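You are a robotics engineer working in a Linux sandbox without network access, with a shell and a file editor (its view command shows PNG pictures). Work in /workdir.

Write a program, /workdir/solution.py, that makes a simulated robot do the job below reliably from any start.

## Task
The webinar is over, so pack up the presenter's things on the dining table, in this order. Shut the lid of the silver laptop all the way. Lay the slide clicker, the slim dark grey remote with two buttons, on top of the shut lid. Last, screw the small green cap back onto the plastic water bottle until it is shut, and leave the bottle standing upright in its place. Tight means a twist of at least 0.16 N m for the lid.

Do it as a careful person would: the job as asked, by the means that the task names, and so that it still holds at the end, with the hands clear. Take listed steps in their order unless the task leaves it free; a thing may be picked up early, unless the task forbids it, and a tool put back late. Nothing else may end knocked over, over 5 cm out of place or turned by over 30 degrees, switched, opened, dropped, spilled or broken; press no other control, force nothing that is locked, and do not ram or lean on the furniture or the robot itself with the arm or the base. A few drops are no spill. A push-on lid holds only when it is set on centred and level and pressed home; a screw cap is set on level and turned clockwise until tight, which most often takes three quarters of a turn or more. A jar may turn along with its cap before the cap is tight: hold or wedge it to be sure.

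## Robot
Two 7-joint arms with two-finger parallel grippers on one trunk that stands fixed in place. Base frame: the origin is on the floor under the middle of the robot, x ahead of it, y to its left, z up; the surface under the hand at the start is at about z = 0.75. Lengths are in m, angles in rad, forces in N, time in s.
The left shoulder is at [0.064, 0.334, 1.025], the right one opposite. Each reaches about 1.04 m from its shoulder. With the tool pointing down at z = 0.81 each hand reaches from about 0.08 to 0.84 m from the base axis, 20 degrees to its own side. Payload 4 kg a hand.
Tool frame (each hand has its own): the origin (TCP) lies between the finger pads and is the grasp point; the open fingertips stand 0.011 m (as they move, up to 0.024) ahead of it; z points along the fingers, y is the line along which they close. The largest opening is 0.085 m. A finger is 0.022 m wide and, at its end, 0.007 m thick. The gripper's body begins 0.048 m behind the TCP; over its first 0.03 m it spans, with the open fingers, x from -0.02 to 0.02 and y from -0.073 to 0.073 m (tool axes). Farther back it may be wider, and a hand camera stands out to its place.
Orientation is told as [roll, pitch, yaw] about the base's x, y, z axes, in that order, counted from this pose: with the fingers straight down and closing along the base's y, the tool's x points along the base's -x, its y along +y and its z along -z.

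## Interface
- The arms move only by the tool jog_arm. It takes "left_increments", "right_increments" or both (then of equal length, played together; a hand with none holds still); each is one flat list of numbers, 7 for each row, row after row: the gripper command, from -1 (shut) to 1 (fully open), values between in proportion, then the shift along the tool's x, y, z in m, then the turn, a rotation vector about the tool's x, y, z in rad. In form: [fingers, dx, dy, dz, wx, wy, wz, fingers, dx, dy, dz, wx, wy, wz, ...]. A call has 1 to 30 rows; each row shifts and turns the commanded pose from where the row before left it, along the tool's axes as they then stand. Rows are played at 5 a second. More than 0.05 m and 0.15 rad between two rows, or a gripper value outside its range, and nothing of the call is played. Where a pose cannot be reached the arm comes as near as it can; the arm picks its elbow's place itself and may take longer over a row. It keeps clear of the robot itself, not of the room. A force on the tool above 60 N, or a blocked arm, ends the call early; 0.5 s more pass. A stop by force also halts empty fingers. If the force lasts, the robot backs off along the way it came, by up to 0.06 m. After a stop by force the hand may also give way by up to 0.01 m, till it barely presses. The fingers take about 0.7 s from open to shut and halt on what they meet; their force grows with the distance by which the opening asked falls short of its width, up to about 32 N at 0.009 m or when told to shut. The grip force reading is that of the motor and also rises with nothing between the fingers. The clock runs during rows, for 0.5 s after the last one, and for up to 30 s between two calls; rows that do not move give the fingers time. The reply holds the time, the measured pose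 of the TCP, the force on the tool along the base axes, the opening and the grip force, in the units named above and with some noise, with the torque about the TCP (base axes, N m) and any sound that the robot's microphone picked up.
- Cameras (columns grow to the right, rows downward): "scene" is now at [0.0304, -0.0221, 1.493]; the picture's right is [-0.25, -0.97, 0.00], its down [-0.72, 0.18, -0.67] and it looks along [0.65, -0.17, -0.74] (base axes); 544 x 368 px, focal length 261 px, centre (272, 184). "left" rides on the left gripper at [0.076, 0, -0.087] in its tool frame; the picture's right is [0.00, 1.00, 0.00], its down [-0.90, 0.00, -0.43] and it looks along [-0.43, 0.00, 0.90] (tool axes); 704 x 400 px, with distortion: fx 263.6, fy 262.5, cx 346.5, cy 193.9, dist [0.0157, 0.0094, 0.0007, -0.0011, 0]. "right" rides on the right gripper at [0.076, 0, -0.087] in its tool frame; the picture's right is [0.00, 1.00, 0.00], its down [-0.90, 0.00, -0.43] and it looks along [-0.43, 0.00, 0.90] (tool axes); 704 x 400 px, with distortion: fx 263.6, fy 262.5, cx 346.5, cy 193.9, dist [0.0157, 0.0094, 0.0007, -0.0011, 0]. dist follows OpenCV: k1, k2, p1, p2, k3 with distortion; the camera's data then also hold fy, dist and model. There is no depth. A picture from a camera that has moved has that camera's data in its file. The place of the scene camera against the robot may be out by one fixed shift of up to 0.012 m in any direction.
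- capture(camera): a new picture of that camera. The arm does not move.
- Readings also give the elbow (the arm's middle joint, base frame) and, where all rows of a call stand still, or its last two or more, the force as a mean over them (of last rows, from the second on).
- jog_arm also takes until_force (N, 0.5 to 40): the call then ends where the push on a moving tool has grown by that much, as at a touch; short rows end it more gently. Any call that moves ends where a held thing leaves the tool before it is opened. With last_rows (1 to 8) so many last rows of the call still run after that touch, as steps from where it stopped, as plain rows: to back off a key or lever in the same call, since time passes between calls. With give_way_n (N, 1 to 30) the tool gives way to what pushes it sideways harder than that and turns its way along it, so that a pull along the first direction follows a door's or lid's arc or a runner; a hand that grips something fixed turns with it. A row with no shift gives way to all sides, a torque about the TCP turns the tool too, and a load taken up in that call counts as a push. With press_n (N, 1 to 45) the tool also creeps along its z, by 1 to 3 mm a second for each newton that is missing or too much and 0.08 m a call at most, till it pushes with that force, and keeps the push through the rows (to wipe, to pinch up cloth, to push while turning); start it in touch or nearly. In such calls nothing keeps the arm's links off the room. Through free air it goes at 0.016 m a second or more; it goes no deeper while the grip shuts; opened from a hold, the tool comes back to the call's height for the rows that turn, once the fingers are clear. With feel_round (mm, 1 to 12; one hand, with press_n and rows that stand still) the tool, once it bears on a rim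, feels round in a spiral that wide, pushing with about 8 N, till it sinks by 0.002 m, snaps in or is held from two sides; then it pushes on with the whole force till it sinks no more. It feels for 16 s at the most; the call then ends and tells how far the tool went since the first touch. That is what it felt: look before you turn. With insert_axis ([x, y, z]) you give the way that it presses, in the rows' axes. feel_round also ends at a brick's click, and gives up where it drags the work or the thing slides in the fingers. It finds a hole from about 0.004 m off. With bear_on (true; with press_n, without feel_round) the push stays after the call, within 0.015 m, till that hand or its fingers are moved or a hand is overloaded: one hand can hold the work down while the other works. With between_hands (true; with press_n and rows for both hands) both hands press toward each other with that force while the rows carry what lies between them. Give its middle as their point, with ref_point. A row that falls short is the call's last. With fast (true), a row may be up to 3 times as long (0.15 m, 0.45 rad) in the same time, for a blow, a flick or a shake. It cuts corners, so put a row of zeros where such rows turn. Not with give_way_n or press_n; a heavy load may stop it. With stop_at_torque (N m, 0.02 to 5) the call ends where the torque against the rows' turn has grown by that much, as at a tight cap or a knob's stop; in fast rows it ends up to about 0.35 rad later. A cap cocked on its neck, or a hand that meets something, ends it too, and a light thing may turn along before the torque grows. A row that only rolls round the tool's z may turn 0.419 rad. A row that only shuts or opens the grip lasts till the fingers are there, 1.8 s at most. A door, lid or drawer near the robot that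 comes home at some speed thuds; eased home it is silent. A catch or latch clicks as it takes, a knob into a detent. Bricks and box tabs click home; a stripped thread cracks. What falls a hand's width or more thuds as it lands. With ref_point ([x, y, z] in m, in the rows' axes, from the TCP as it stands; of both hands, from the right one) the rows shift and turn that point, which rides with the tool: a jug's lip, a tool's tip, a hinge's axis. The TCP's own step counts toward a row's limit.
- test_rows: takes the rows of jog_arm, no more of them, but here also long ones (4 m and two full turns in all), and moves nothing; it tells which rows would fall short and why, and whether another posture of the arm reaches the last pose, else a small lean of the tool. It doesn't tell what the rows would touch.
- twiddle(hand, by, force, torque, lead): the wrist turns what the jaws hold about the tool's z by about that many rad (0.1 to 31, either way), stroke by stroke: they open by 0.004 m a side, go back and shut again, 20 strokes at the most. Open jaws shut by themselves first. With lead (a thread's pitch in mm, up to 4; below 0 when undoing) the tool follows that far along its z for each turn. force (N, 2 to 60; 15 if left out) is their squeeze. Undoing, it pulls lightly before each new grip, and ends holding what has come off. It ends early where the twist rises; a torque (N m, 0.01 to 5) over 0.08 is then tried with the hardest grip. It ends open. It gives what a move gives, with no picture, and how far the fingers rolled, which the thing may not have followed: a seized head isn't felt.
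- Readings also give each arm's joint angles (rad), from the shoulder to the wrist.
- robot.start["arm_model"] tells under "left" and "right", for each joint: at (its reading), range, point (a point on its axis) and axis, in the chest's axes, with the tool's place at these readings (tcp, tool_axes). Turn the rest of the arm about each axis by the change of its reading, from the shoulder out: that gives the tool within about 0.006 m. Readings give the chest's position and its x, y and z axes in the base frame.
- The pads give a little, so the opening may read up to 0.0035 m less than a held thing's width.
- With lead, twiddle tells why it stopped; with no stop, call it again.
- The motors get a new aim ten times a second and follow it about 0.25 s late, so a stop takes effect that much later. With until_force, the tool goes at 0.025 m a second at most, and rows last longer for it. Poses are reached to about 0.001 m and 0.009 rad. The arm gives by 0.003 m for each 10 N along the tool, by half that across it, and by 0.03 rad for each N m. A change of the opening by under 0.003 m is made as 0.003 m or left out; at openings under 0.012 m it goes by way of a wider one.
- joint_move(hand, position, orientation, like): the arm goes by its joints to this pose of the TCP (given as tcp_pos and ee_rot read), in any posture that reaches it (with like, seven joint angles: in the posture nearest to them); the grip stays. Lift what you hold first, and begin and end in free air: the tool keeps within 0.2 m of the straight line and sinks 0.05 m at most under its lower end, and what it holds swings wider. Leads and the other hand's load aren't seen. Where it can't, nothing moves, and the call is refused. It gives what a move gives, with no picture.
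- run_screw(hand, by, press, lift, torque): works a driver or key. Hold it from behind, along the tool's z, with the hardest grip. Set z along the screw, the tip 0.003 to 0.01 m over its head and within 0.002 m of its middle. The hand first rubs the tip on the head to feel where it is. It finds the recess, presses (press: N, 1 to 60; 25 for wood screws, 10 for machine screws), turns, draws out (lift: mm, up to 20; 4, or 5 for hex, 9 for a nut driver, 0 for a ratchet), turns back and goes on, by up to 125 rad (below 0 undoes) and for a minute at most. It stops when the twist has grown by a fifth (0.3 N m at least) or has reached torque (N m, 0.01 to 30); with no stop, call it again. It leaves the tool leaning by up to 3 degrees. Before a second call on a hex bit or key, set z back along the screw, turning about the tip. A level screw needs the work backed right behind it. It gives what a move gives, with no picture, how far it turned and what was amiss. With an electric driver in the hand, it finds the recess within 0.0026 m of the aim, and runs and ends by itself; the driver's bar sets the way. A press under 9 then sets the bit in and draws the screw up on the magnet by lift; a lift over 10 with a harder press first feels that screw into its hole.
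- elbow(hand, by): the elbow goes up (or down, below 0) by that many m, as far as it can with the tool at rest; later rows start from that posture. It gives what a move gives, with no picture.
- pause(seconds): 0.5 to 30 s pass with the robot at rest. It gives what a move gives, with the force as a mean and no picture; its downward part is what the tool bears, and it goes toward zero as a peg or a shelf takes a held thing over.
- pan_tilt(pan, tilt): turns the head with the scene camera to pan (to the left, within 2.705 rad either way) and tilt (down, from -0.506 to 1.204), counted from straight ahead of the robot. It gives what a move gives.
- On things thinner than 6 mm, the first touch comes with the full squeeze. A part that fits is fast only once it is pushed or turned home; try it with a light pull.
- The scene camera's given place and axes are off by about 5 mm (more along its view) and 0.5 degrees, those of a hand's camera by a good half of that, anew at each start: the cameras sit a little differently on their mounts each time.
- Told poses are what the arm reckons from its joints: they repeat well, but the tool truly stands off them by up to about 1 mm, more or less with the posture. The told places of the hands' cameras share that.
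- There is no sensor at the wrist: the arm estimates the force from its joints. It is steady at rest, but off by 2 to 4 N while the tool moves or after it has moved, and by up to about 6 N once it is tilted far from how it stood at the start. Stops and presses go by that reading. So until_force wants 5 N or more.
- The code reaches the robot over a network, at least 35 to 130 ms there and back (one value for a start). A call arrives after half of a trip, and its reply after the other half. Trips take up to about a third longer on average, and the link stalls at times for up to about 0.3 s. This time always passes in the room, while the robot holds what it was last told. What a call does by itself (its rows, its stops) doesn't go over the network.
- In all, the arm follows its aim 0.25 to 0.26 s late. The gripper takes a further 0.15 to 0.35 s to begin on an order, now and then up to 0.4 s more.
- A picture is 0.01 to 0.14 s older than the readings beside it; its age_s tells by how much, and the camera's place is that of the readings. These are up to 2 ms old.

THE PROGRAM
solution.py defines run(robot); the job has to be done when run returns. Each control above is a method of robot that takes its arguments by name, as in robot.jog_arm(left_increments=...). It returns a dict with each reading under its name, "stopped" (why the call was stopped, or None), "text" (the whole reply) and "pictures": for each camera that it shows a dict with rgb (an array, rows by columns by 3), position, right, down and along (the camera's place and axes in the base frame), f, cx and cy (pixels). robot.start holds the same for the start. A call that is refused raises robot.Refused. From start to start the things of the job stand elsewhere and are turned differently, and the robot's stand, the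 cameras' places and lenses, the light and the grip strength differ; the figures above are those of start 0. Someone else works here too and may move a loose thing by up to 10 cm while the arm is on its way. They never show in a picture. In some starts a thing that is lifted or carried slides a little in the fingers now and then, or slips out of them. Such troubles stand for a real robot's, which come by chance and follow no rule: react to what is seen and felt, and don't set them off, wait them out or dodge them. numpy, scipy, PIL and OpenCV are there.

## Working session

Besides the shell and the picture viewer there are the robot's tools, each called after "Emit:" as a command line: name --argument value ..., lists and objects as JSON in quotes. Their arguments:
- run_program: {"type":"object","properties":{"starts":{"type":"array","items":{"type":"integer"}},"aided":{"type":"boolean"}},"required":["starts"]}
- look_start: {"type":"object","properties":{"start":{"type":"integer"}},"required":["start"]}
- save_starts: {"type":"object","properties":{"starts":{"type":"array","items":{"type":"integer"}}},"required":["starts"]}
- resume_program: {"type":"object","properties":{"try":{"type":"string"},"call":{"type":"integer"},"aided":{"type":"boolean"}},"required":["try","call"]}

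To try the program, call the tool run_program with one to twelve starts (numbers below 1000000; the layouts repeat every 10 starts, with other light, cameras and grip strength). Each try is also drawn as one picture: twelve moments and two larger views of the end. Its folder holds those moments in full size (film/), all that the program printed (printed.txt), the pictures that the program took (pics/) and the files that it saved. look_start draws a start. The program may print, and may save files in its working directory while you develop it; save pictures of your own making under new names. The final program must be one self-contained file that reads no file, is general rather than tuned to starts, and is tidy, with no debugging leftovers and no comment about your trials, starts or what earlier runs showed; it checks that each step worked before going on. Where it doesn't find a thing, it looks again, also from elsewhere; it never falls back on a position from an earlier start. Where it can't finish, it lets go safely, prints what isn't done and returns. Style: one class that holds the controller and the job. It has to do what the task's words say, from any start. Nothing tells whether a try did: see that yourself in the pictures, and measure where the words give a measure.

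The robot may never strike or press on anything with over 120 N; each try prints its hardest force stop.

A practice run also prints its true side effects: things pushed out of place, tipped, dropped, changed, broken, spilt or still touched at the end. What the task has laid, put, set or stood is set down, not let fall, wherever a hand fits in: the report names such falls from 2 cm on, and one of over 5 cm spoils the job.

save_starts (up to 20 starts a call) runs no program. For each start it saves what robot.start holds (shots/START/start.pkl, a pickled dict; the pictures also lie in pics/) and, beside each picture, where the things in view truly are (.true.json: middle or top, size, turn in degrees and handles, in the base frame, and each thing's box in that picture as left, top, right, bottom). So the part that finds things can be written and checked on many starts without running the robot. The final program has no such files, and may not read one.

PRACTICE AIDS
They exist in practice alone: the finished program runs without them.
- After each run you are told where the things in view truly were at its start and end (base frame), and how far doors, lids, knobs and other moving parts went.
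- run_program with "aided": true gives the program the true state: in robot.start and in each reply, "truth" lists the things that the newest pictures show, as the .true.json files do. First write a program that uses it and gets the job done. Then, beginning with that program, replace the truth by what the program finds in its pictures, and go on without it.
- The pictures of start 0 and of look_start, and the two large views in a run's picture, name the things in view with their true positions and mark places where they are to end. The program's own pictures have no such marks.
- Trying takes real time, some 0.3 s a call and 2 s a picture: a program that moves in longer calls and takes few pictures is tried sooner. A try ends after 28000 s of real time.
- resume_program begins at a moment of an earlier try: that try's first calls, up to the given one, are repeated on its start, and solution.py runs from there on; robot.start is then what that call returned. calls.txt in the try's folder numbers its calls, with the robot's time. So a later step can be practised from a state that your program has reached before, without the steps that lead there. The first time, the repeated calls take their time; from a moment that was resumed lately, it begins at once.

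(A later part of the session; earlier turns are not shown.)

```bash
cd /workdir && cat src/a_head.py && cat src/b_see.py
```

```text
"""Shut the laptop, lay the slide clicker on it, and screw the cap onto the water bottle."""

import cv2
import numpy as np
from scipy.ndimage import map_coordinates
from scipy.optimize import minimize
from scipy.spatial.transform import Rotation

# The robot. A tool pose is a position, a yaw and a lean (horizontal direction times angle).
SHOULDER = {"left": np.array([0.06, 0.33, 1.025]), "right": np.array([0.06, -0.33, 1.025])}
WRIST_TO_TCP = 0.3095
WRIST_REACH = (0.26, 0.725)
MAX_GAP = 0.085
UP = np.array([0.0, 0.0, 1.0])
POINTING_DOWN = np.diag([-1.0, 1.0, -1.0])

# The things. Heights count from the table top.
TABLE = 0.75
WORK_AREA = (0.25, 0.86, -0.62, 0.40)
LAPTOP_HALF = (0.176, 0.1215)
DECK_HEIGHT, SHUT_HEIGHT = 0.015, 0.023
HINGE_BACK, HINGE_HEIGHT = 0.118, 0.014
LID_LENGTH, LID_THICKNESS, LID_WIDEST = 0.24, 0.010, np.radians(105)
CLICKER_HALF, CLICKER_HEIGHT = (0.0525, 0.017), 0.018
CAP_RADIUS, CAP_HEIGHT = 0.016, 0.013
BOTTLE_RADIUS, BOTTLE_HEIGHT = 0.032, 0.213
RING_RADIUS, RING_HEIGHT = 0.0157, 0.202
BAND_HEIGHT, LABEL_HEIGHT = 0.070, 0.097
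WIDTH = {"clicker": 2 * CLICKER_HALF[1], "cap": 2 * CAP_RADIUS, "bottle": 2 * BOTTLE_RADIUS}
HEIGHT = {"clicker": CLICKER_HEIGHT, "cap": CAP_HEIGHT}
LEAST_LIKENESS = {"open laptop": 0.72, "shut laptop": 0.72, "clicker": 0.8, "cap": 0.8, "bottle": 0.12, "neck": 0.17}
TIGHT_TWIST = 0.35

# Places to look from with a hand's camera: x, y, z and the wrist's swivel.
LOOKOUTS = {"left": [(0.47, 0.25, 1.20, 0.55), (0.45, 0.05, 1.15, 0.8), (0.55, 0.20, 1.14, 1.6), (0.34, 0.20, 1.15, 0.55)],
            "right": [(0.42, -0.30, 1.20, 5.75), (0.52, -0.20, 1.14, 5.5), (0.32, -0.25, 1.15, 5.75), (0.47, -0.48, 1.15, 5.75)]}
ASIDE = {"left": (0.42, 0.36, 1.15, 0.8), "right": (0.30, -0.56, 1.18, 5.6)}


def flat(angle):
    """The horizontal unit vector at this angle."""
    return np.array([np.cos(angle), np.sin(angle), 0.0])


def at_height(xy, z):
    return np.array([xy[0], xy[1], z])


def apart(a, b):
    """Horizontal distance."""
    return float(np.hypot(a[0] - b[0], a[1] - b[1]))


def wrap(angle, period=2 * np.pi):
    return (angle + period / 2) % period - period / 2


def around(place, reach):
    return (place[0] - reach, place[0] + reach, place[1] - reach, place[1] + reach)


def tips_ahead(gap):
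    """How far the fingertips stand ahead of the TCP at this opening."""
    return np.sqrt(0.057 ** 2 - (gap / 2 - 0.006) ** 2) - 0.033


def tool_axes(yaw, lean=(0.0, 0.0)):
    return (Rotation.from_rotvec([lean[1], -lean[0], 0]) * Rotation.from_rotvec(yaw * UP)).as_matrix() @ POINTING_DOWN


def heading(hand, place):
    """The direction from the shoulder to a place. The wrist can swivel from just past it to nearly a full turn on."""
    return np.arctan2(place[1] - SHOULDER[hand][1], place[0] - SHOULDER[hand][0])


def make_pose(place, yaw, lean=(0.0, 0.0)):
    return np.array([*place, yaw, *lean], float)


def swivelled(hand, place, swivel):
    """The pose that points straight down at a place, with the wrist swivelled this far."""
    return make_pose(place, heading(hand, place) + swivel)


def between(poses, step, turn):
    """Poses along the straight lines through these, in steps of at most this shift and turn."""
    path = [poses[0]]
    for a, b in zip(poses, poses[1:]):
        count = max(1, int(np.ceil(max(np.linalg.norm((b - a)[:3]) / step, np.linalg.norm((b - a)[3:]) / turn))))
        path.extend(np.linspace(a, b, count + 1)[1:])
    return path


def in_reach(hand, pose):
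    wrist = pose[:3] - WRIST_TO_TCP * tool_axes(pose[3], pose[4:])[:, 2]
    return WRIST_REACH[0] < np.linalg.norm(wrist - SHOULDER[hand]) < WRIST_REACH[1]


# ---------------------------------------------------------------- pictures

def project(view, points):
    """Pixel places of base-frame points; points outside the lens's field fall off the picture."""
    offset = np.asarray(points, float) - view["position"]
    depth = np.maximum(offset @ view["along"], 1e-3)
    x = np.clip(offset @ view["right"] / depth, -3, 3)
    y = np.clip(offset @ view["down"] / depth, -3, 3)
    k1, k2, p1, p2, k3 = view.get("dist", np.zeros(5))
    r2 = x * x + y * y
    gain = 1 + r2 * (k1 + r2 * (k2 + r2 * k3))
    u = x * gain + 2 * p1 * x * y + p2 * (r2 + 2 * x * x)
    v = y * gain + 2 * p2 * x * y + p1 * (r2 + 2 * y * y)
    return np.stack([view["cx"] + view["f"] * u, view["cy"] + view.get("fy", view["f"]) * v], -1) - 0.5


def on_plane(view, pixel, z):
    """The point at height z that a pixel shows."""
    lens = np.array([[view["f"], 0, view["cx"]], [0, view.get("fy", view["f"]), view["cy"]], [0, 0, 1]])
    x, y = cv2.undistortPoints(np.array([[pixel]], float) + 0.5, lens, view.get("dist", np.zeros(5)))[0, 0]
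    ray = view["along"] + x * view["right"] + y * view["down"]
    return view["position"] + ray * (z - view["position"][2]) / min(ray[2], -1e-3)


def prepare(picture, tool=None, holding_cap=False):
    """Add layers of brightness and colour and a mask of what the hand leaves in sight; tool is (place, axes, gap)."""
    view = dict(picture)
    rgb = view["rgb"].astype(np.float32)
    smooth = cv2.GaussianBlur(rgb, (0, 0), 0.6)
    balance = np.minimum(np.median((smooth[..., 1:2] + 2) / (smooth + 2), (0, 1)), 1)
    red, green, blue = np.log(smooth * balance + 12).transpose(2, 0, 1)
    view["light"] = np.log(rgb.mean(2) + 25)
    view["dark"] = -view["light"]
    view["green"] = np.clip(green - np.maximum(red, blue), 0, 0.3)
    view["blue"] = 6 * cv2.GaussianBlur(np.log((smooth[..., 2] + 25) / (smooth[..., 0] + 25)), (0, 0), 0.8)
    clear = np.ones(rgb.shape[:2], np.uint8)
    if tool is not None:
        place, axes, gap = tool
        half, tip = gap / 2, tips_ahead(gap)
        finger = [(x, half + y, tip + z) for x in (-0.012, 0.012) for y, z in ((0, 0), (0.009, 0), (0, -0.075), (0.02, -0.04))]
        links = [(x, half + y, tip + z) for x in (-0.018, 0.018) for y, z in ((0, -0.055), (0.026, -0.048), (0.045, -0.08), (0, -0.1))]
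        cap = [(x, y, z) for x, y in ((-0.02, 0), (-0.02, 0.016), (0.012, 0.016), (0.018, 0)) for z in (0.008, 0.028)]
        for part in [finger, links] + [cap] * holding_cap:
            for side in (-1, 1):
                corners = project(view, place + (np.array(part) * (1, side, 1)) @ axes.T)
                cv2.fillConvexPoly(clear, cv2.convexHull(np.rint(corners).astype(np.int32)), 0)
    view["clear"] = cv2.erode(clear, np.ones((7, 7), np.uint8)).astype(np.float32)
    return view


def read(view, layer, points):
    """A layer's values at base-frame points (a grid of them), and where they are in sight."""
    pixels = project(view, points).astype(np.float32)
    values = cv2.remap(view[layer], pixels, None, cv2.INTER_LINEAR, borderMode=cv2.BORDER_REPLICATE)
    return values, cv2.remap(view["clear"], pixels, None, cv2.INTER_LINEAR)


def grid(x0, x1, y0, y1, step):
    return np.meshgrid(np.arange(x0, x1, step), np.arange(y0, y1, step))


def laid_out(u, v, pose, z):
    """Base-frame points for the coordinates u, v of a thing lying at pose (x, y, yaw)."""
    return at_height(pose, z) + u[..., None] * flat(pose[2]) + v[..., None] * flat(pose[2] + np.pi / 2)


def box(u, v, half_u, half_v, soft):
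    return np.clip(0.5 - np.maximum(abs(u) - half_u, abs(v) - half_v) / soft, 0, 1)


def likeness(view, layer, shape, pose, z):
    """Correlation of a shape (u, v and the shade there) with a layer at this pose, less for what is out of sight."""
    u, v, shade = shape
    values, weight = read(view, layer, laid_out(u, v, pose, z))
    seen = weight.mean()
    if seen < 0.3:
        return 0.0
    values = values - np.average(values, weights=weight)
    shade = shade - np.average(shade, weights=weight)
    spread = (np.mean(weight * values ** 2) + 0.002) * np.mean(weight * shade ** 2)
    return float(np.mean(weight * values * shade) / np.sqrt(spread + 1e-9) * min(1.0, 0.25 + seen))


def contrast(view, layer, edge, pose, z, widths):
    """The share of an edge (rows of u, v and the way out) that has higher values inside it than outside."""
    u, v, out_u, out_v = edge.T
    offsets = np.r_[widths, np.negative(widths)][:, None]
    values, seen = read(view, layer, laid_out(u - offsets * out_u, v - offsets * out_v, pose, z))
    (inside, outside), seen = np.split(values, 2), seen.min(0)
    return float(np.sum(seen * np.tanh((inside - outside) / 0.15).mean(0)) / max(seen.sum(), 0.75 * len(seen)))


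def best_fit(score, starts):
    """The highest peak of score near the best of these places or poses, and its height."""
    peaks = []
    for start in sorted(starts, key=score, reverse=True)[:5]:
        simplex = np.vstack([start, start + np.diag((0.003, 0.003, 0.05)[:len(start)])])
        peak = minimize(lambda p: -score(p), start, method="Nelder-Mead",
                        options={"initial_simplex": simplex, "xatol": 1e-4, "fatol": 1e-3})
        peaks.append((peak.x, -peak.fun))
    return max(peaks, key=lambda peak: peak[1], default=(None, 0.0))


def candidates(view, layer, shape, z, area):
    """Poses (x, y, yaw) in area at which a shape correlates well with a layer, seen from above at height z."""
    u, v, shade = shape
    step, margin = u[0, 1] - u[0, 0], np.hypot(u, v).max()
    middle = ((area[0] + area[1]) / 2, (area[2] + area[3]) / 2)
    half = np.hypot(area[1] - area[0], area[3] - area[2]) / 2 + margin
    xs, ys = grid(-half, half, -half, half, step)
    values, weight = read(view, layer, laid_out(xs, ys, (*middle, 0.0), z))
    if weight.sum() < shade.size / 3:
        return []
    nearby = cv2.blur(values * weight, shade.shape) + 1e-3 * np.average(values, weights=weight)
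    values = weight * values + (1 - weight) * nearby / (cv2.blur(weight, shade.shape) + 1e-3)
    values = (values - values.mean()).astype(np.float32)
    shade = (shade - shade.mean()).astype(np.float32)
    poses = []
    for yaw in np.arange(0, 2 * np.pi, np.radians(7.5)):
        turn = cv2.getRotationMatrix2D((half / step, half / step), np.degrees(yaw), 1)
        turned = cv2.warpAffine(values, turn, values.shape)
        fit = cv2.matchTemplate(turned, shade, cv2.TM_CCORR)
        rows, columns = fit.shape
        mean, square = (cv2.blur(a, shade.shape[::-1], anchor=(0, 0))[:rows, :columns] for a in (turned, turned ** 2))
        fit /= np.sqrt(np.maximum(square - mean ** 2, 0) + 0.002)
        a, b = xs[:rows, :columns] - u[0, 0], ys[:rows, :columns] - v[0, 0]
        x = middle[0] + a * np.cos(yaw) - b * np.sin(yaw)
        y = middle[1] + a * np.sin(yaw) + b * np.cos(yaw)
        fit[(x < area[0]) | (x > area[1]) | (y < area[2]) | (y > area[3])] = -np.inf
        for _ in range(3):
            k = np.unravel_index(np.argmax(fit), fit.shape)
            if fit[k] > 0:
                poses.append((x[k], y[k], yaw))
                fit[np.hypot(x - x[k], y - y[k]) < margin] = -np.inf
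    return poses


def match_laptop(view, z, area, shut):
    """The pose in area at which the bright lid, or the deck with its dark keys, fits best, and how well."""
    u, v = grid(-0.2, 0.201, -0.145, 0.146 if shut else 0.111, 0.005)
    shape = u, v, box(u, v, *LAPTOP_HALF, 0.008) - (0.0 if shut else 0.8) * box(u, v - 0.042, 0.141, 0.056, 0.008)
    return best_fit(lambda pose: likeness(view, "light", shape, pose, z), candidates(view, "light", shape, z, area))


def match_clicker(view, z, area, layer):
    """The pose in area at which the clicker's body stands out best in a layer and shows its buttons, and how well."""
    length, width = CLICKER_HALF
    u, v = grid(-0.066, 0.067, -0.03, 0.031, 0.003)
    shape = u, v, box(u, v, length, width, 0.004)
    sides = np.array([(u, side * width, 0, side) for u in np.linspace(-0.045, 0.045, 12) for side in (-1, 1)])
    ends = np.array([(side * length, v, side, 0) for v in np.linspace(-0.01, 0.01, 5) for side in (-1, 1)])
    buttons = np.array([(u + 0.008 * np.cos(a), 0.008 * np.sin(a), np.cos(a), np.sin(a))
                        for u in (0.005, 0.0295) for a in np.arange(12) * np.pi / 6])

    def score(pose):
        body = [contrast(view, layer, edge, pose, z - 0.005, (0.002, 0.004, 0.006)) for edge in (sides, ends)]
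        return 0.4 * body[0] + 0.25 * body[1] + 0.35 * contrast(view, "light", buttons, pose, z + 0.001, (0.002, 0.003))

    return best_fit(score, candidates(view, layer, shape, z - 0.005, area))


def cap_score(view, centre):
    """How much of the outline of a level cap with this centre is a green edge in the picture."""
    angles = np.linspace(0, 2 * np.pi, 48, endpoint=False)
    ways = np.stack([np.cos(angles), np.sin(angles)], -1)
    rims = project(view, [centre + CAP_RADIUS * flat(a) + side * CAP_HEIGHT / 2 * UP for a in angles for side in (-1, 1)])
    outline = ways * 0.5 + rims[np.argmax(rims @ ways.T, 0)]
    inside, outside = (map_coordinates(view["green"], (outline + side * ways).T[::-1], order=1) for side in (-2, 2))
    return float(np.mean(np.tanh((inside - outside) / 0.12)))


def match_cap(view, z, area):
    """The centre in area, at height z, of the green patch that is most like a cap, and how like."""
    _, labels, stats, _ = cv2.connectedComponentsWithStats((view["green"] > 0.1).astype(np.uint8))
    middles = [np.array([area[0] + area[1], area[2] + area[3]]) / 2]
    for label in np.flatnonzero(stats[1:, cv2.CC_STAT_AREA] >= 20) + 1:
        hull = cv2.convexHull(cv2.findNonZero((labels == label).astype(np.uint8)))
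        middle = on_plane(view, hull[:, 0].mean(0), z)[:2]
        if area[0] < middle[0] < area[1] and area[2] < middle[1] < area[3]:
            middles.append(middle)
    places = [middle + (a, b) for middle in middles for a in (-0.004, 0, 0.004) for b in (-0.004, 0, 0.004)]
    return best_fit(lambda place: cap_score(view, at_height(place, z)), places)


def ring_score(view, x, y, table):
    """How plainly the near arc of the neck's green ring shows round each place of a grid."""
    facing = np.arctan2(view["position"][1] - y, view["position"][0] - x)
    centre = np.stack([x, y, np.full_like(x, table + RING_HEIGHT)], -1)
    thirds = np.zeros((3,) + x.shape)
    for k, turn in enumerate(np.linspace(-1.75, 1.75, 18)):
        way = np.stack([np.cos(facing + turn), np.sin(facing + turn), 0 * x], -1)
        on, seen = read(view, "green", centre + RING_RADIUS * way)
        inside, outside = (read(view, "green", centre + (RING_RADIUS + r) * way)[0] for r in (-0.007, 0.007))
        thirds[k // 6] += seen * (np.sqrt(on) - np.sqrt((inside + outside) / 2)) / 6
    return (thirds.mean(0) + thirds.min(0)) / 2


def label_score(view, x, y, table):
    """How plainly the label, white over a green band, shows on a bottle at each place of a grid."""
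    facing = np.arctan2(view["position"][1] - y, view["position"][0] - x)
    band, white = np.zeros(x.shape), np.zeros(x.shape)
    for turn in np.linspace(-1.0, 1.0, 7):
        wall = np.stack([x + BOTTLE_RADIUS * np.cos(facing + turn), y + BOTTLE_RADIUS * np.sin(facing + turn), 0 * x + table], -1)
        on, seen = read(view, "green", wall + BAND_HEIGHT * UP)
        above, below = (read(view, "green", wall + h * UP)[0] for h in (LABEL_HEIGHT, BAND_HEIGHT - 0.025))
        band += seen * (np.sqrt(on) - np.sqrt((above + below) / 2)) / 7
        white += seen * (read(view, "light", wall + LABEL_HEIGHT * UP)[0] - read(view, "light", wall + BAND_HEIGHT * UP)[0]) / 7
    return np.minimum(band, white + 0.1)


def match_bottle(views, table, area):
    """The place in area where ring and label agree best over the views, and how well."""
    x, y = grid(*area, 0.003)
    ring = sum(np.maximum(ring_score(view, x, y, table), 0) for view in views)
    label = sum(np.maximum(label_score(view, x, y, table), 0) for view in views)
    score = np.sqrt(ring * cv2.dilate(label, np.ones((3, 3), np.uint8)))
    k = np.unravel_index(np.argmax(score), score.shape)
    return np.array([x[k], y[k]]), float(score[k])


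def match_ring(view, table, area):
    """The neck's place in area, finely, from a close view of its ring, and how plainly that shows."""
    x, y = grid(*area, 0.00025)
    plainly_green = {**view, "green": np.maximum(view["green"] - 0.06, 0)}
    score = cv2.GaussianBlur(ring_score(plainly_green, x, y, table), (0, 0), 3)
    k = np.unravel_index(np.argmax(score), score.shape)
    return np.array([x[k], y[k]]), float(score[k])
```

```bash
cd /workdir && cat src/c_job.py
```

```text
# ---------------------------------------------------------------- the controller and the job

class Packer:
    """Drives the two arms through the job. A step that goes wrong raises RuntimeError and is tried again."""

    def __init__(self, robot):
        self.robot = robot
        self.now = robot.start
        self.asked_gap = {"left": MAX_GAP, "right": MAX_GAP}
        self.held = {"left": None, "right": None}
        self.table = TABLE
        self.where = {}
        self.lid_shut = False
        self.cap_tight = False
        self.grip_height = 0.0
        self.cap_in_grip = None

    # ------------------------------------------------------------ moving

    def tool(self, hand):
        """The tool's place, its axes and the opening."""
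        axes = Rotation.from_euler("xyz", self.now[f"{hand}_ee_rot"]).as_matrix() @ POINTING_DOWN
        return np.array(self.now[f"{hand}_tcp_pos"]), axes, self.now[f"{hand}_finger_gap"]

    def pose(self, hand):
        """The tool's pose, with the yaw counted the way the wrist is wound."""
        place, axes, _ = self.tool(hand)
        aside = np.hypot(*axes[:2, 2])
        lean = axes[:2, 2] / max(aside, 1e-9) * np.arctan2(aside, -axes[2, 2])
        rolled = tool_axes(0.0, lean).T @ axes
        wrist = self.now[f"{hand}_joint angles"][6] * (1 if hand == "right" else -1)
        wound = heading(hand, place) + np.pi + wrist
        return make_pose(place, wound + wrap(-np.arctan2(rolled[1, 0], rolled[0, 0]) - wound), lean)

    def play(self, hand, steps, **options):
        """Play steps (shift and turn in the tool's axes); tell whether they were stopped."""
        command = 2 * self.asked_gap[hand] / MAX_GAP - 1
        for first in range(0, len(steps), 30):
            rows = [float(value) for step in steps[first:first + 30] for value in (command, *step)]
            self.now = self.robot.jog_arm(**{f"{hand}_increments": rows}, **options)
            self.check_grips()
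            if self.now["stopped"] or "out of reach" in self.now["text"]:
                return bool(self.now["stopped"])
        return False

    def check_grips(self):
        for hand, name in self.held.items():
            if name and self.tool(hand)[2] < WIDTH[name] - 0.008:
                self.held[hand] = None
                raise RuntimeError(f"the {name} slipped out of the fingers")

    def follow(self, hand, poses, step=0.04, turn=0.12, **options):
        """Go through the poses in straight lines. With a stop among the options, tell whether it came."""
        path = between([self.pose(hand), *poses], step, turn)
        axes = [tool_axes(pose[3], pose[4:]) for pose in path]
        steps = [(*(axes[k].T @ (path[k + 1] - path[k])[:3]), *Rotation.from_matrix(axes[k].T @ axes[k + 1]).as_rotvec())
                 for k in range(len(path) - 1)]
        stopped = self.play(hand, steps, **options)
        if stopped and options:
            return True
        miss = self.pose(hand) - path[-1]
        if np.linalg.norm(miss[:3]) > 0.012 or np.linalg.norm(miss[3:]) > 0.1:
            raise RuntimeError(f"the {hand} hand did not get there ({self.now['stopped'] or 'out of reach'})")
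        return False

    def to_height(self, hand, z, step=0.02):
        """Go straight up or down, but no higher than the arm reaches."""
        pose = self.pose(hand)
        start, pose[2] = pose[2], z
        while pose[2] > start and not in_reach(hand, pose):
            pose[2] -= 0.005
        self.follow(hand, [pose], step)

    def touch_down(self, hand, lowest, force=6.0, step=0.0025):
        """Go straight down till something is felt; give the TCP's height there, or None."""
        count = max(1, int(np.ceil((self.tool(hand)[0][2] - lowest) / step)))
        down = (*(self.tool(hand)[1].T @ (-step * UP)), 0, 0, 0)
        return self.tool(hand)[0][2] if self.play(hand, [down] * count, until_force=force) else None

    def fingers(self, hand, gap):
        self.asked_gap[hand] = gap
        self.play(hand, [np.zeros(6)])

    def grasp(self, hand, name, gap=0.0):
        self.fingers(hand, gap)
        if abs(self.tool(hand)[2] - WIDTH[name] + 0.001) > 0.0035 or self.now[f"{hand}_gripper_force"] < 5:
            self.release(hand, name)
            raise RuntimeError(f"the fingers did not close squarely on the {name}")
        self.held[hand] = name

    def release(self, hand, name):
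        self.held[hand] = None
        self.fingers(hand, min(WIDTH[name] + 0.022, MAX_GAP))

    def clearance(self, poses, gap, apart_from=()):
        """The least distance from the hand at these poses to the things known to stand on the table."""
        half = gap / 2
        balls = [(0, 0, -z, 0.048) for z in (0.11, 0.17, 0.23)] + [(0.076, 0, -0.097, 0.025)]
        for side in (-1, 1):
            balls += [(0, side * (half + 0.003), 0.012, 0.011), (0, side * (half + 0.012), -0.035, 0.022),
                      (0, side * 0.03, -0.075, 0.035), (0.06, side * 0.03, -0.16, 0.03)]
            if "clicker" in self.held.values():
                balls.append((side * 0.04, 0, 0.008, 0.018))
        balls = np.array(balls)
        centres = np.array([pose[:3] + balls[:, :3] @ tool_axes(pose[3], pose[4:]).T for pose in poses])
        posts = []
        for name, place in self.where.items():
            if name in apart_from or name in self.held.values():
                continue
            if name == "bottle":
                posts += [(place, BOTTLE_RADIUS, 0.17), (place, 0.018, BOTTLE_HEIGHT + 0.005)]
            elif name == "cap":
                posts.append((place, CAP_RADIUS, CAP_HEIGHT))
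            elif name == "clicker":
                top = self.surface(place) - self.table + CLICKER_HEIGHT
                posts += [(place + u * flat(place[2]), 0.02, top) for u in (-0.035, 0, 0.035)]
        least = 1.0
        for place, radius, top in posts:
            beside = np.maximum(np.hypot(centres[..., 0] - place[0], centres[..., 1] - place[1]) - radius, 0)
            above = np.maximum(centres[..., 2] - self.table - top, 0)
            least = min(least, (np.hypot(beside, above) - balls[:, 3]).min())
        return least

    def travel(self, hand, goal):
        """Go to a pose by the shortest way that is in reach and gives the bottle a wide berth."""
        start = self.pose(hand)
        routes = [[goal]]
        for share in (0.25, 0.5, 0.75):
            for shift in ((-0.07, 0, 0), (-0.14, 0, 0), (0, 0.1, 0), (0, -0.1, 0), (-0.07, 0.07, 0), (0, 0, 0.08), (0, 0, 0.16)):
                routes.append([start + share * (goal - start) + make_pose(shift, 0.0), goal])
        top = max(start[2], goal[2], self.table + BOTTLE_HEIGHT + 0.06)
        routes.append([make_pose(at_height(start, top), start[3], start[4:]), make_pose(at_height(goal, top), goal[3], goal[4:]), goal])
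        gap = max(self.tool(hand)[2], self.asked_gap[hand])

        def cost(route):
            path = between([start, *route], 0.02, 0.2)
            length = sum(np.linalg.norm((b - a)[:3]) for a, b in zip(path, path[1:]))
            crowding = max(0.04 - self.clearance(path, gap, ("cap", "clicker")), 0)
            return length + 50 * crowding + sum(not in_reach(hand, pose) for pose in path[1:])

        self.follow(hand, min(routes, key=cost), step=0.025 if self.held[hand] else 0.04)

    def go_to(self, hand, post):
        self.travel(hand, swivelled(hand, post[:3], post[3]))

    def stand_aside(self, hand):
        if not self.held[hand]:
            self.asked_gap[hand] = MAX_GAP
        if np.linalg.norm(self.tool(hand)[0] - ASIDE[hand][:3]) > 0.02:
            self.go_to(hand, ASIDE[hand])

    # ------------------------------------------------------------ looking

    def look(self, camera):
        self.now = self.robot.pause(seconds=0.5)
        self.check_grips()
        return self.prepared(camera, self.robot.capture(camera=camera)["pictures"][camera])

    def prepared(self, camera, picture):
        if camera == "scene":
            return prepare(picture)
        return prepare(picture, self.tool(camera), self.held[camera] == "cap")

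    def over_laptop(self, place, margin=0.0):
        laptop = self.where["laptop"]
        offset = at_height(place, 0) - at_height(laptop, 0)
        return all(abs(offset @ flat(laptop[2] + k * np.pi / 2)) < LAPTOP_HALF[k] - margin for k in (0, 1))

    def surface(self, place):
        """The height of what a thing at this place lies on."""
        return self.table + SHUT_HEIGHT * (self.lid_shut and self.over_laptop(place))

    def spot(self, name, views, area=WORK_AREA):
        """Where the views, newest last, show a thing within area, or None."""
        view = views[-1]
        if name == "bottle":
            found = [match_bottle(views, self.table, area)]
        elif name == "neck":
            found = [match_ring(view, self.table, area)]
        elif name == "open laptop":
            found = [match_laptop(view, self.table + DECK_HEIGHT, area, shut=False)]
        elif name == "shut laptop":
            found = [match_laptop(view, self.table + SHUT_HEIGHT, area, shut=True)]
        else:
            found = []
            for rise, layer in ((0.0, "blue"), (SHUT_HEIGHT, "dark"))[:1 + self.lid_shut]:
                z = self.table + rise
                if name == "cap":
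                    place, score = match_cap(view, z + CAP_HEIGHT / 2, area)
                else:
                    place, score = match_clicker(view, z + CLICKER_HEIGHT, area, layer)
                if place is not None and abs(self.surface(place) - z) < 0.01:
                    found.append((place, score))
        place, score = max(found, key=lambda fit: fit[1], default=(None, 0.0))
        return place if score > LEAST_LIKENESS[name] else None

    def search(self, name, hands, views=()):
        """Find a thing in the views at hand, or else by looking from one place after another."""
        views = list(views)
        for count in range(len(views), 0, -1):
            place = self.spot(name, views[:count])
            if place is not None:
                return place
        for hand in hands:
            self.stand_aside("left" if hand == "right" else "right")
            for post in LOOKOUTS[hand]:
                self.go_to(hand, post)
                views.append(self.look(hand))
                place = self.spot(name, views)
                if place is not None:
                    return place
        for hand in SHOULDER:
            self.stand_aside(hand)
        for pan in (0.0, -0.5, 0.5):
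            self.now = self.robot.pan_tilt(pan=pan, tilt=0.85)
            views.append(self.look("scene"))
            place = self.spot(name, views)
            if place is not None:
                return place
        raise RuntimeError(f"the {name} is not to be seen")

    def survey(self):
        views = {camera: [self.prepared(camera, picture)] for camera, picture in self.robot.start["pictures"].items()}
        for hand in ("right", "left"):
            self.to_height(hand, max(self.tool(hand)[0][2], self.table + 0.4))
            self.go_to(hand, LOOKOUTS[hand][0])
            views[hand].append(self.look(hand))
        self.where["bottle"] = self.search("bottle", ("right", "left"), views["scene"] + views["left"] + views["right"])
        self.where["laptop"] = self.search("open laptop", ("left", "right"), views["left"])
        for name in ("clicker", "cap"):
            self.where[name] = self.search(name, ("right", "left"), views["left"] + views["right"])

    # ------------------------------------------------------------ the laptop

    def lid_path(self, laptop, along):
        """Poses for the shut fingers from behind the lid, opened its widest, round to nearly shut."""
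        front = flat(laptop[2] - np.pi / 2)
        hinge = at_height(laptop, self.table + HINGE_HEIGHT) - HINGE_BACK * front + along * flat(laptop[2])
        finger = tips_ahead(0.0) * UP - 0.011 * front
        arc = [hinge + finger + (LID_LENGTH - 0.035) * (np.cos(a) * front + np.sin(a) * UP)
               + LID_THICKNESS * (np.cos(a) * UP - np.sin(a) * front) for a in np.radians([*range(90, 5, -5), 6, 4])]
        behind = arc[0] + (LID_LENGTH * np.cos(LID_WIDEST) - 0.02) * front
        swivels = [(laptop[2] + turn - heading("left", arc[8])) % (2 * np.pi) for turn in (-np.pi / 2, np.pi / 2)]
        yaw = heading("left", arc[8]) + next(s for s in swivels if 0.8 < s < 5.5)
        return [make_pose(place, yaw) for place in (behind + 0.08 * UP, behind, *arc)]

    def shut_laptop(self):
        laptop = self.where["laptop"]
        near_end = np.sign((SHOULDER["left"] - at_height(laptop, 0)) @ flat(laptop[2]))
        paths = [self.lid_path(laptop, near_end * along) for along in (0.08, 0.1, 0.12, 0.14, 0.05, 0.0)]
        paths = [path for path in paths if all(in_reach("left", pose) for pose in path)]
        if not paths:
            raise RuntimeError("the laptop's lid is out of reach")
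        above, behind, *arc = max(paths, key=lambda path: min(self.clearance(path[:6], 0.0), 0.04))
        self.asked_gap["left"] = 0.0
        self.follow("left", [above + make_pose(0.04 * UP * in_reach("left", above + make_pose(0.04 * UP, 0)), 0), above])
        if self.follow("left", [behind], step=0.005, until_force=8.0):
            self.to_height("left", above[2])
            self.where["laptop"] = self.search("open laptop", ("left", "right"))
            raise RuntimeError("the fingers met something behind the lid")
        self.follow("left", arc, step=0.02)
        shut_at = self.table + SHUT_HEIGHT + tips_ahead(0.0)
        touched = self.touch_down("left", shut_at - 0.012, force=8.0, step=0.002)
        if touched is not None and touched > shut_at + 0.0015:
            touched = self.touch_down("left", shut_at - 0.012, force=14.0, step=0.002)
        self.to_height("left", shut_at + 0.06)
        self.asked_gap["left"] = MAX_GAP
        over = at_height(laptop, self.table + 0.33) - 0.17 * flat(heading("left", laptop))
        self.follow("left", [swivelled("left", over, 0.7)])
        seen = self.spot("shut laptop", [self.look("left")], around(laptop, 0.12))
        if touched is None or abs(touched - shut_at) > 0.004 or seen is None:
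            self.where["laptop"] = laptop if seen is not None else self.search("open laptop", ("left", "right"))
            raise RuntimeError("the lid is not shut")
        self.where["laptop"] = np.array([*seen[:2], laptop[2] + wrap(seen[2] - laptop[2], np.pi)])
        self.lid_shut = True

    # ------------------------------------------------------------ picking up and setting down

    def plan_grasp(self, hand, name):
        """The pose on the surface under the thing from which the fingers take it with the most room, or None."""
        place = self.where[name]
        spot = at_height(place, self.surface(place) + tips_ahead(WIDTH[name]))
        if name == "clicker":
            swivels = [(place[2] + turn - heading(hand, place)) % (2 * np.pi) for turn in (0, np.pi)]
            options = [(swivelled(hand, spot, s) + make_pose(shift * flat(place[2]), 0), abs(shift))
< truncated lines 286-313 >
... HEIGHT[name] + 0.012
        height = high
        for _ in range(8):
            grasp = self.plan_grasp(hand, name)
            if grasp is None:
                return False
            self.asked_gap[hand] = wide
            self.travel(hand, grasp + make_pose(height * UP, 0))
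            moved = self.look_again(hand, name)
            if moved is not None and moved < 0.025 and (height == high or moved > 0.008):
                height = low
                continue
            if moved is not None and moved <= 0.008:
                surface = self.surface(self.where[name])
                self.follow(hand, [self.pose(hand) + make_pose(self.sideways_to(hand, name), 0)])
                touched = self.touch_down(hand, surface + tips_ahead(wide) - 0.008)
                if touched is not None and touched - tips_ahead(wide) < surface + 0.006:
                    surface = touched - tips_ahead(wide)
                    self.to_height(hand, surface + tips_ahead(WIDTH[name]) + 0.003)
                    self.grasp(hand, name)
                    self.grip_height = self.tool(hand)[0][2] - surface
                    return True
            self.to_height(hand, grasp[2] + high)
            if moved is None and height == high:
                self.where[name] = self.search(name, (hand, other))
                self.stand_aside(other)
            height = high
        raise RuntimeError(f"the fingers found no way round the {name}")

    def sideways_to(self, hand, name):
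        """The shift along the fingers' closing line that centres them on a thing."""
        place, axes, _ = self.tool(hand)
        return axes[:, 1] * (axes[:, 1] @ (at_height(self.where[name], place[2]) - place))

    def set_down(self, hand, place, yaw):
        """Carry what is held low over the table to a place, set it down there by touch and let go."""
        name = self.held[hand]
        rest = self.surface(place) + self.grip_height
        low = max(self.table + 0.046, self.surface(place) + 0.023, self.surface(self.pose(hand)) + 0.023) + self.grip_height
        if self.tool(hand)[0][2] < low:
            self.to_height(hand, low, step=0.012)
        self.travel(hand, make_pose(at_height(place, low), yaw))
        touched = self.touch_down(hand, rest - 0.01)
        if touched is not None and touched > rest + 0.004:
            touched = self.touch_down(hand, rest - 0.01, force=12.0)
        if touched is None:
            raise RuntimeError(f"the {name} met nothing to lie on")
        self.release(hand, name)
        self.where[name] = np.array([place[0], place[1], yaw])
        self.to_height(hand, rest + 0.1)

    def free_place(self, name):
        """The nearest place on the bare table that both hands reach, with room round it."""
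        start = self.where[name]
        places = [np.array([x, y]) for x in np.arange(0.38, 0.58, 0.02) for y in np.arange(-0.3, 0.02, 0.02)]

        def merit(place):
            spot = at_height(place, self.table + 0.025)
            if self.over_laptop(place, -0.09) or not all(in_reach(hand, make_pose(spot + 0.13 * UP, 0)) for hand in SHOULDER):
                return -1.0
            room = self.clearance([make_pose(spot, yaw) for yaw in np.arange(0, 6.2, 0.8)], MAX_GAP, (name,))
            return min(room, 0.04) - 0.02 * apart(place, start)

        return max(places, key=merit)

    def fetch(self, hand, name):
        """Get a thing into this hand; the other one first brings it nearer if need be."""
        other = "left" if hand == "right" else "right"
        self.stand_aside(other)
        if self.pick(hand, name):
            return
        self.stand_aside(hand)
        if not self.pick(other, name):
            raise RuntimeError(f"the {name} is out of reach")
        place = self.free_place(name)
        self.set_down(other, place, self.pose(other)[3] + heading(other, place) - heading(other, self.pose(other)))
        self.look_again(other, name)
        self.stand_aside(other)
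        if not self.pick(hand, name):
            raise RuntimeError(f"the {name} is out of reach")

    # ------------------------------------------------------------ the clicker

    def lay_clicker(self):
        self.fetch("left", "clicker")
        laptop = self.where["laptop"]
        place = at_height(laptop, self.table + 0.17)
        while not in_reach("left", make_pose(place, 0)) and self.over_laptop(place, 0.06):
            place -= 0.005 * flat(heading("left", laptop))
        swivel = np.clip(self.pose("left")[3] - heading("left", self.pose("left")), 1.4, 4.9)
        yaw = heading("left", place) + swivel
        self.set_down("left", place, yaw + wrap(laptop[2] - yaw, np.pi / 2))
        if self.look_again("left", "clicker") is None or not self.over_laptop(self.where["clicker"], 0.04):
            raise RuntimeError("the clicker does not lie on the lid")

    # ------------------------------------------------------------ the bottle

    def cap_seen_in_grip(self, view):
        """The pixel at which the right camera sees the held cap, or None."""
        place = self.tool("right")[0]
        z = place[2] - self.grip_height + CAP_HEIGHT / 2
        centre, score = match_cap(view, z, around(place, 0.012))
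        return None if score < 0.5 else project(view, at_height(centre, z))

    def take_cap(self):
        """Pick the cap up, centred on the wrist's axis by gripping it from two sides in turn."""
        self.fetch("right", "cap")
        self.release("right", "cap")
        self.follow("right", [self.pose("right") - make_pose((0, 0, 0), np.pi / 2)], turn=0.14)
        self.grasp("right", "cap")
        self.cap_in_grip = self.cap_seen_in_grip(self.look("right"))
        if self.cap_in_grip is None:
            raise RuntimeError("the cap is not to be seen in the fingers")
        self.to_height("right", self.tool("right")[0][2] + 0.04, step=0.012)

    def see_neck(self, reach):
        """The neck's place as the right camera sees it from over the bottle, or None."""
        view = self.look("right")
        seen = self.cap_seen_in_grip(view)
        if seen is None or np.linalg.norm(seen - self.cap_in_grip) > 3.5:
            raise RuntimeError("the cap has slid in the fingers")
        return self.spot("neck", [view], around(self.where["bottle"], reach))

    def hover_pose(self, swivel):
        """Over the neck, but a little back, so that the cap does not hide it from the camera."""
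        z = self.table + BOTTLE_HEIGHT + self.grip_height + 0.028
        pose = swivelled("right", at_height(self.where["bottle"], z), swivel)
        return pose + make_pose(0.01 * flat(pose[3]), 0)

    def hover_over_neck(self):
        """Bring the cap over the neck and give the camera's error there, from two opposite views."""
        for _ in range(3):
            necks = []
            for swivel in (5.7 - np.pi, 5.7):
                hover = self.hover_pose(swivel)
                if not in_reach("right", hover):
                    raise RuntimeError("the bottle's neck is out of reach")
                self.travel("right", hover)
                neck = self.see_neck(0.025)
                if neck is None:
                    break
                necks.append(neck)
            if len(necks) == 2 and apart(*necks) < 0.016:
                self.where["bottle"] = (necks[0] + necks[1]) / 2
                return (necks[1] - necks[0]) / 2
            self.where["bottle"] = self.search("bottle", ("right", "left"))
        raise RuntimeError("the bottle's neck is not to be seen")

    def hold_bottle(self, camera_error):
        """Take the bottle from the side with the left hand while the right camera keeps an eye on it."""
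        bottle = at_height(self.where["bottle"], self.table + 0.09)
        for turn in (0.0, -0.3, 0.3, -0.6, 0.6):
            way = heading("left", bottle) + turn
            grip = make_pose(bottle, way + np.pi, flat(way)[:2] * (np.pi / 2 - 0.2))
            back = make_pose(-tool_axes(grip[3], grip[4:])[:, 2], 0)
            if in_reach("left", grip) and in_reach("left", grip + 0.15 * back):
                break
        else:
            return
        self.asked_gap["left"] = MAX_GAP
        self.follow("left", [grip + 0.15 * back + make_pose(0.07 * UP, 0), grip + 0.15 * back])
        for distance in (0.065, 0.0):
            self.follow("left", [grip + distance * back], step=0.015)
            neck = self.see_neck(0.012)
            if neck is None or apart(neck - camera_error, bottle) > 0.004:
                raise RuntimeError("the bottle has moved")
        self.grasp("left", "bottle", WIDTH["bottle"] - 0.005)

    def seat_cap(self, camera_error):
        """Set the cap level over the neck, down to where the thread begins."""
        on_rim = self.table + BOTTLE_HEIGHT + self.grip_height
        neck = self.see_neck(0.012)
        if neck is None:
            raise RuntimeError("the bottle's neck is not to be seen")
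        self.where["bottle"] = neck - camera_error
        ready = make_pose(at_height(self.where["bottle"], on_rim + 0.005), self.pose("right")[3])
        for _ in range(3):
            self.follow("right", [ready], step=0.01)
            if apart(self.pose("right"), ready) < 0.0005:
                break
        touched = self.touch_down("right", on_rim - 0.014, step=0.0015)
        if touched is not None and touched > on_rim - 0.004:
            self.play("right", [np.zeros(6)] * 3, press_n=8.0, feel_round=5.0)
        if touched is None or self.tool("right")[0][2] > on_rim - 0.004:
            raise RuntimeError("the cap did not go over the neck")

    def twist(self):
        return self.now["right_wrist_torque"][2]

    def screw_cap(self):
        """Turn the cap clockwise, gripping anew where the wrist runs out, till it has run down and is tight."""
        seated = self.tool("right")[0][2]
        free_running = []
        turned = 0.0
        while turned < 16:
            before = self.pose("right")
            left = before[3] - heading("right", before) - 0.45
            if left < 0.15:
                self.release("right", "cap")
                self.follow("right", [before + make_pose((0, 0, 0), 3.0)], turn=0.14)
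                self.grasp("right", "cap")
                continue
            step, count = (0.15, 8) if turned < 3.3 else (0.06, 12)
            stopped = self.play("right", [(0, 0, 0, 0, 0, step)] * min(count, int(left / step)), press_n=6.0, stop_at_torque=0.3)
            turned += max(before[3] - self.pose("right")[3], 0.05)
            if not stopped and turned < 4:
                free_running.append(self.twist())
                continue
            zero = np.median(free_running) if free_running else 0.0
            for _ in range(6 if stopped else 0):
                self.play("right", [(0, 0, 0, 0, 0, 0.05)])
                turned += 0.05
                if self.twist() - zero > TIGHT_TWIST:
                    break
            if self.twist() - zero > TIGHT_TWIST:
                if seated - self.tool("right")[0][2] > 0.0015 and turned > 2.5:
                    print(f"The cap is tight after {turned / (2 * np.pi):.2f} turns, at {self.twist() - zero:.2f} N m.")
                    self.cap_tight = True
                    return
                self.play("right", [(0, 0, 0, 0, 0, -0.1)] * int(turned / 0.1), press_n=3.0)
                raise RuntimeError("the cap jammed before it had run down")
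        raise RuntimeError("the cap does not get tight")

    def leave_bottle(self):
        """Open the left hand, draw it straight back if it is by the bottle, and take it away."""
        pose = self.pose("left")
        if np.linalg.norm(pose[4:]) > 0.8:
            self.release("left", "bottle")
            distance = max(0.15 - apart(pose, self.where["bottle"]), 0.0)
            pose = pose - make_pose(distance * self.tool("left")[1][:, 2], 0)
            self.follow("left", [pose], step=0.015)
            self.follow("left", [pose + make_pose(0.07 * UP, 0), swivelled("left", ASIDE["left"][:3], np.pi)])
        self.stand_aside("left")

    def close_bottle(self):
        if not self.cap_tight:
            self.take_cap()
            camera_error = self.hover_over_neck()
            self.hold_bottle(camera_error)
            self.seat_cap(camera_error)
            self.screw_cap()
        self.release("right", "cap")
        self.to_height("right", self.table + BOTTLE_HEIGHT + 0.08)
        self.leave_bottle()
        bottle = self.where["bottle"]
        cap, score = match_cap(self.look("right"), self.table + BOTTLE_HEIGHT - 0.003, around(bottle, 0.05))
        if score < 0.6 or apart(cap, bottle) > 0.015:
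            raise RuntimeError("the capped bottle is not to be seen standing in its place")

    # ------------------------------------------------------------ the whole job

    def let_go(self):
        """Set down what the hands hold, on the bare table, and lift them clear."""
        for hand in SHOULDER:
            pose = self.pose(hand)
            if np.linalg.norm(pose[4:]) < 0.8 and "bottle" in self.where and apart(pose, self.where["bottle"]) < 0.03:
                if self.cap_tight:
                    self.release(hand, "cap")
                self.to_height(hand, self.table + BOTTLE_HEIGHT + 0.06, step=0.008)
        if np.linalg.norm(self.pose("left")[4:]) > 0.8:
            self.leave_bottle()
        for hand, name in self.held.items():
            if name:
                place = self.free_place(name)
                self.set_down(hand, place, heading(hand, place) + np.pi)
            elif self.tool(hand)[0][2] < self.table + 0.12:
                self.to_height(hand, self.table + 0.125)

    def attempt(self, step, tries):
        for _ in range(tries):
            try:
                step()
                return True
            except (RuntimeError, self.robot.Refused) as trouble:
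                print(f"Trouble: {trouble}.")
            for _ in range(2):
                try:
                    self.let_go()
                    break
                except (RuntimeError, self.robot.Refused) as trouble:
                    print(f"Trouble in letting go: {trouble}.")
        return False

    def run(self):
        steps = [("finding the things", self.survey, 2),
                 ("shutting the laptop", self.shut_laptop, 3),
                 ("laying the clicker on the lid", self.lay_clicker, 5),
                 ("screwing the cap onto the bottle", self.close_bottle, 6)]
        for index, (_, step, tries) in enumerate(steps):
            if not self.attempt(step, tries):
                print("Not done: " + "; ".join(what for what, _, _ in steps[index:]) + ".")
                break
        else:
            print("The laptop is shut, the clicker lies on it and the bottle is closed.")
        for hand in SHOULDER:
            self.attempt(lambda: self.stand_aside(hand), 2)


def run(robot):
    Packer(robot).run()
```

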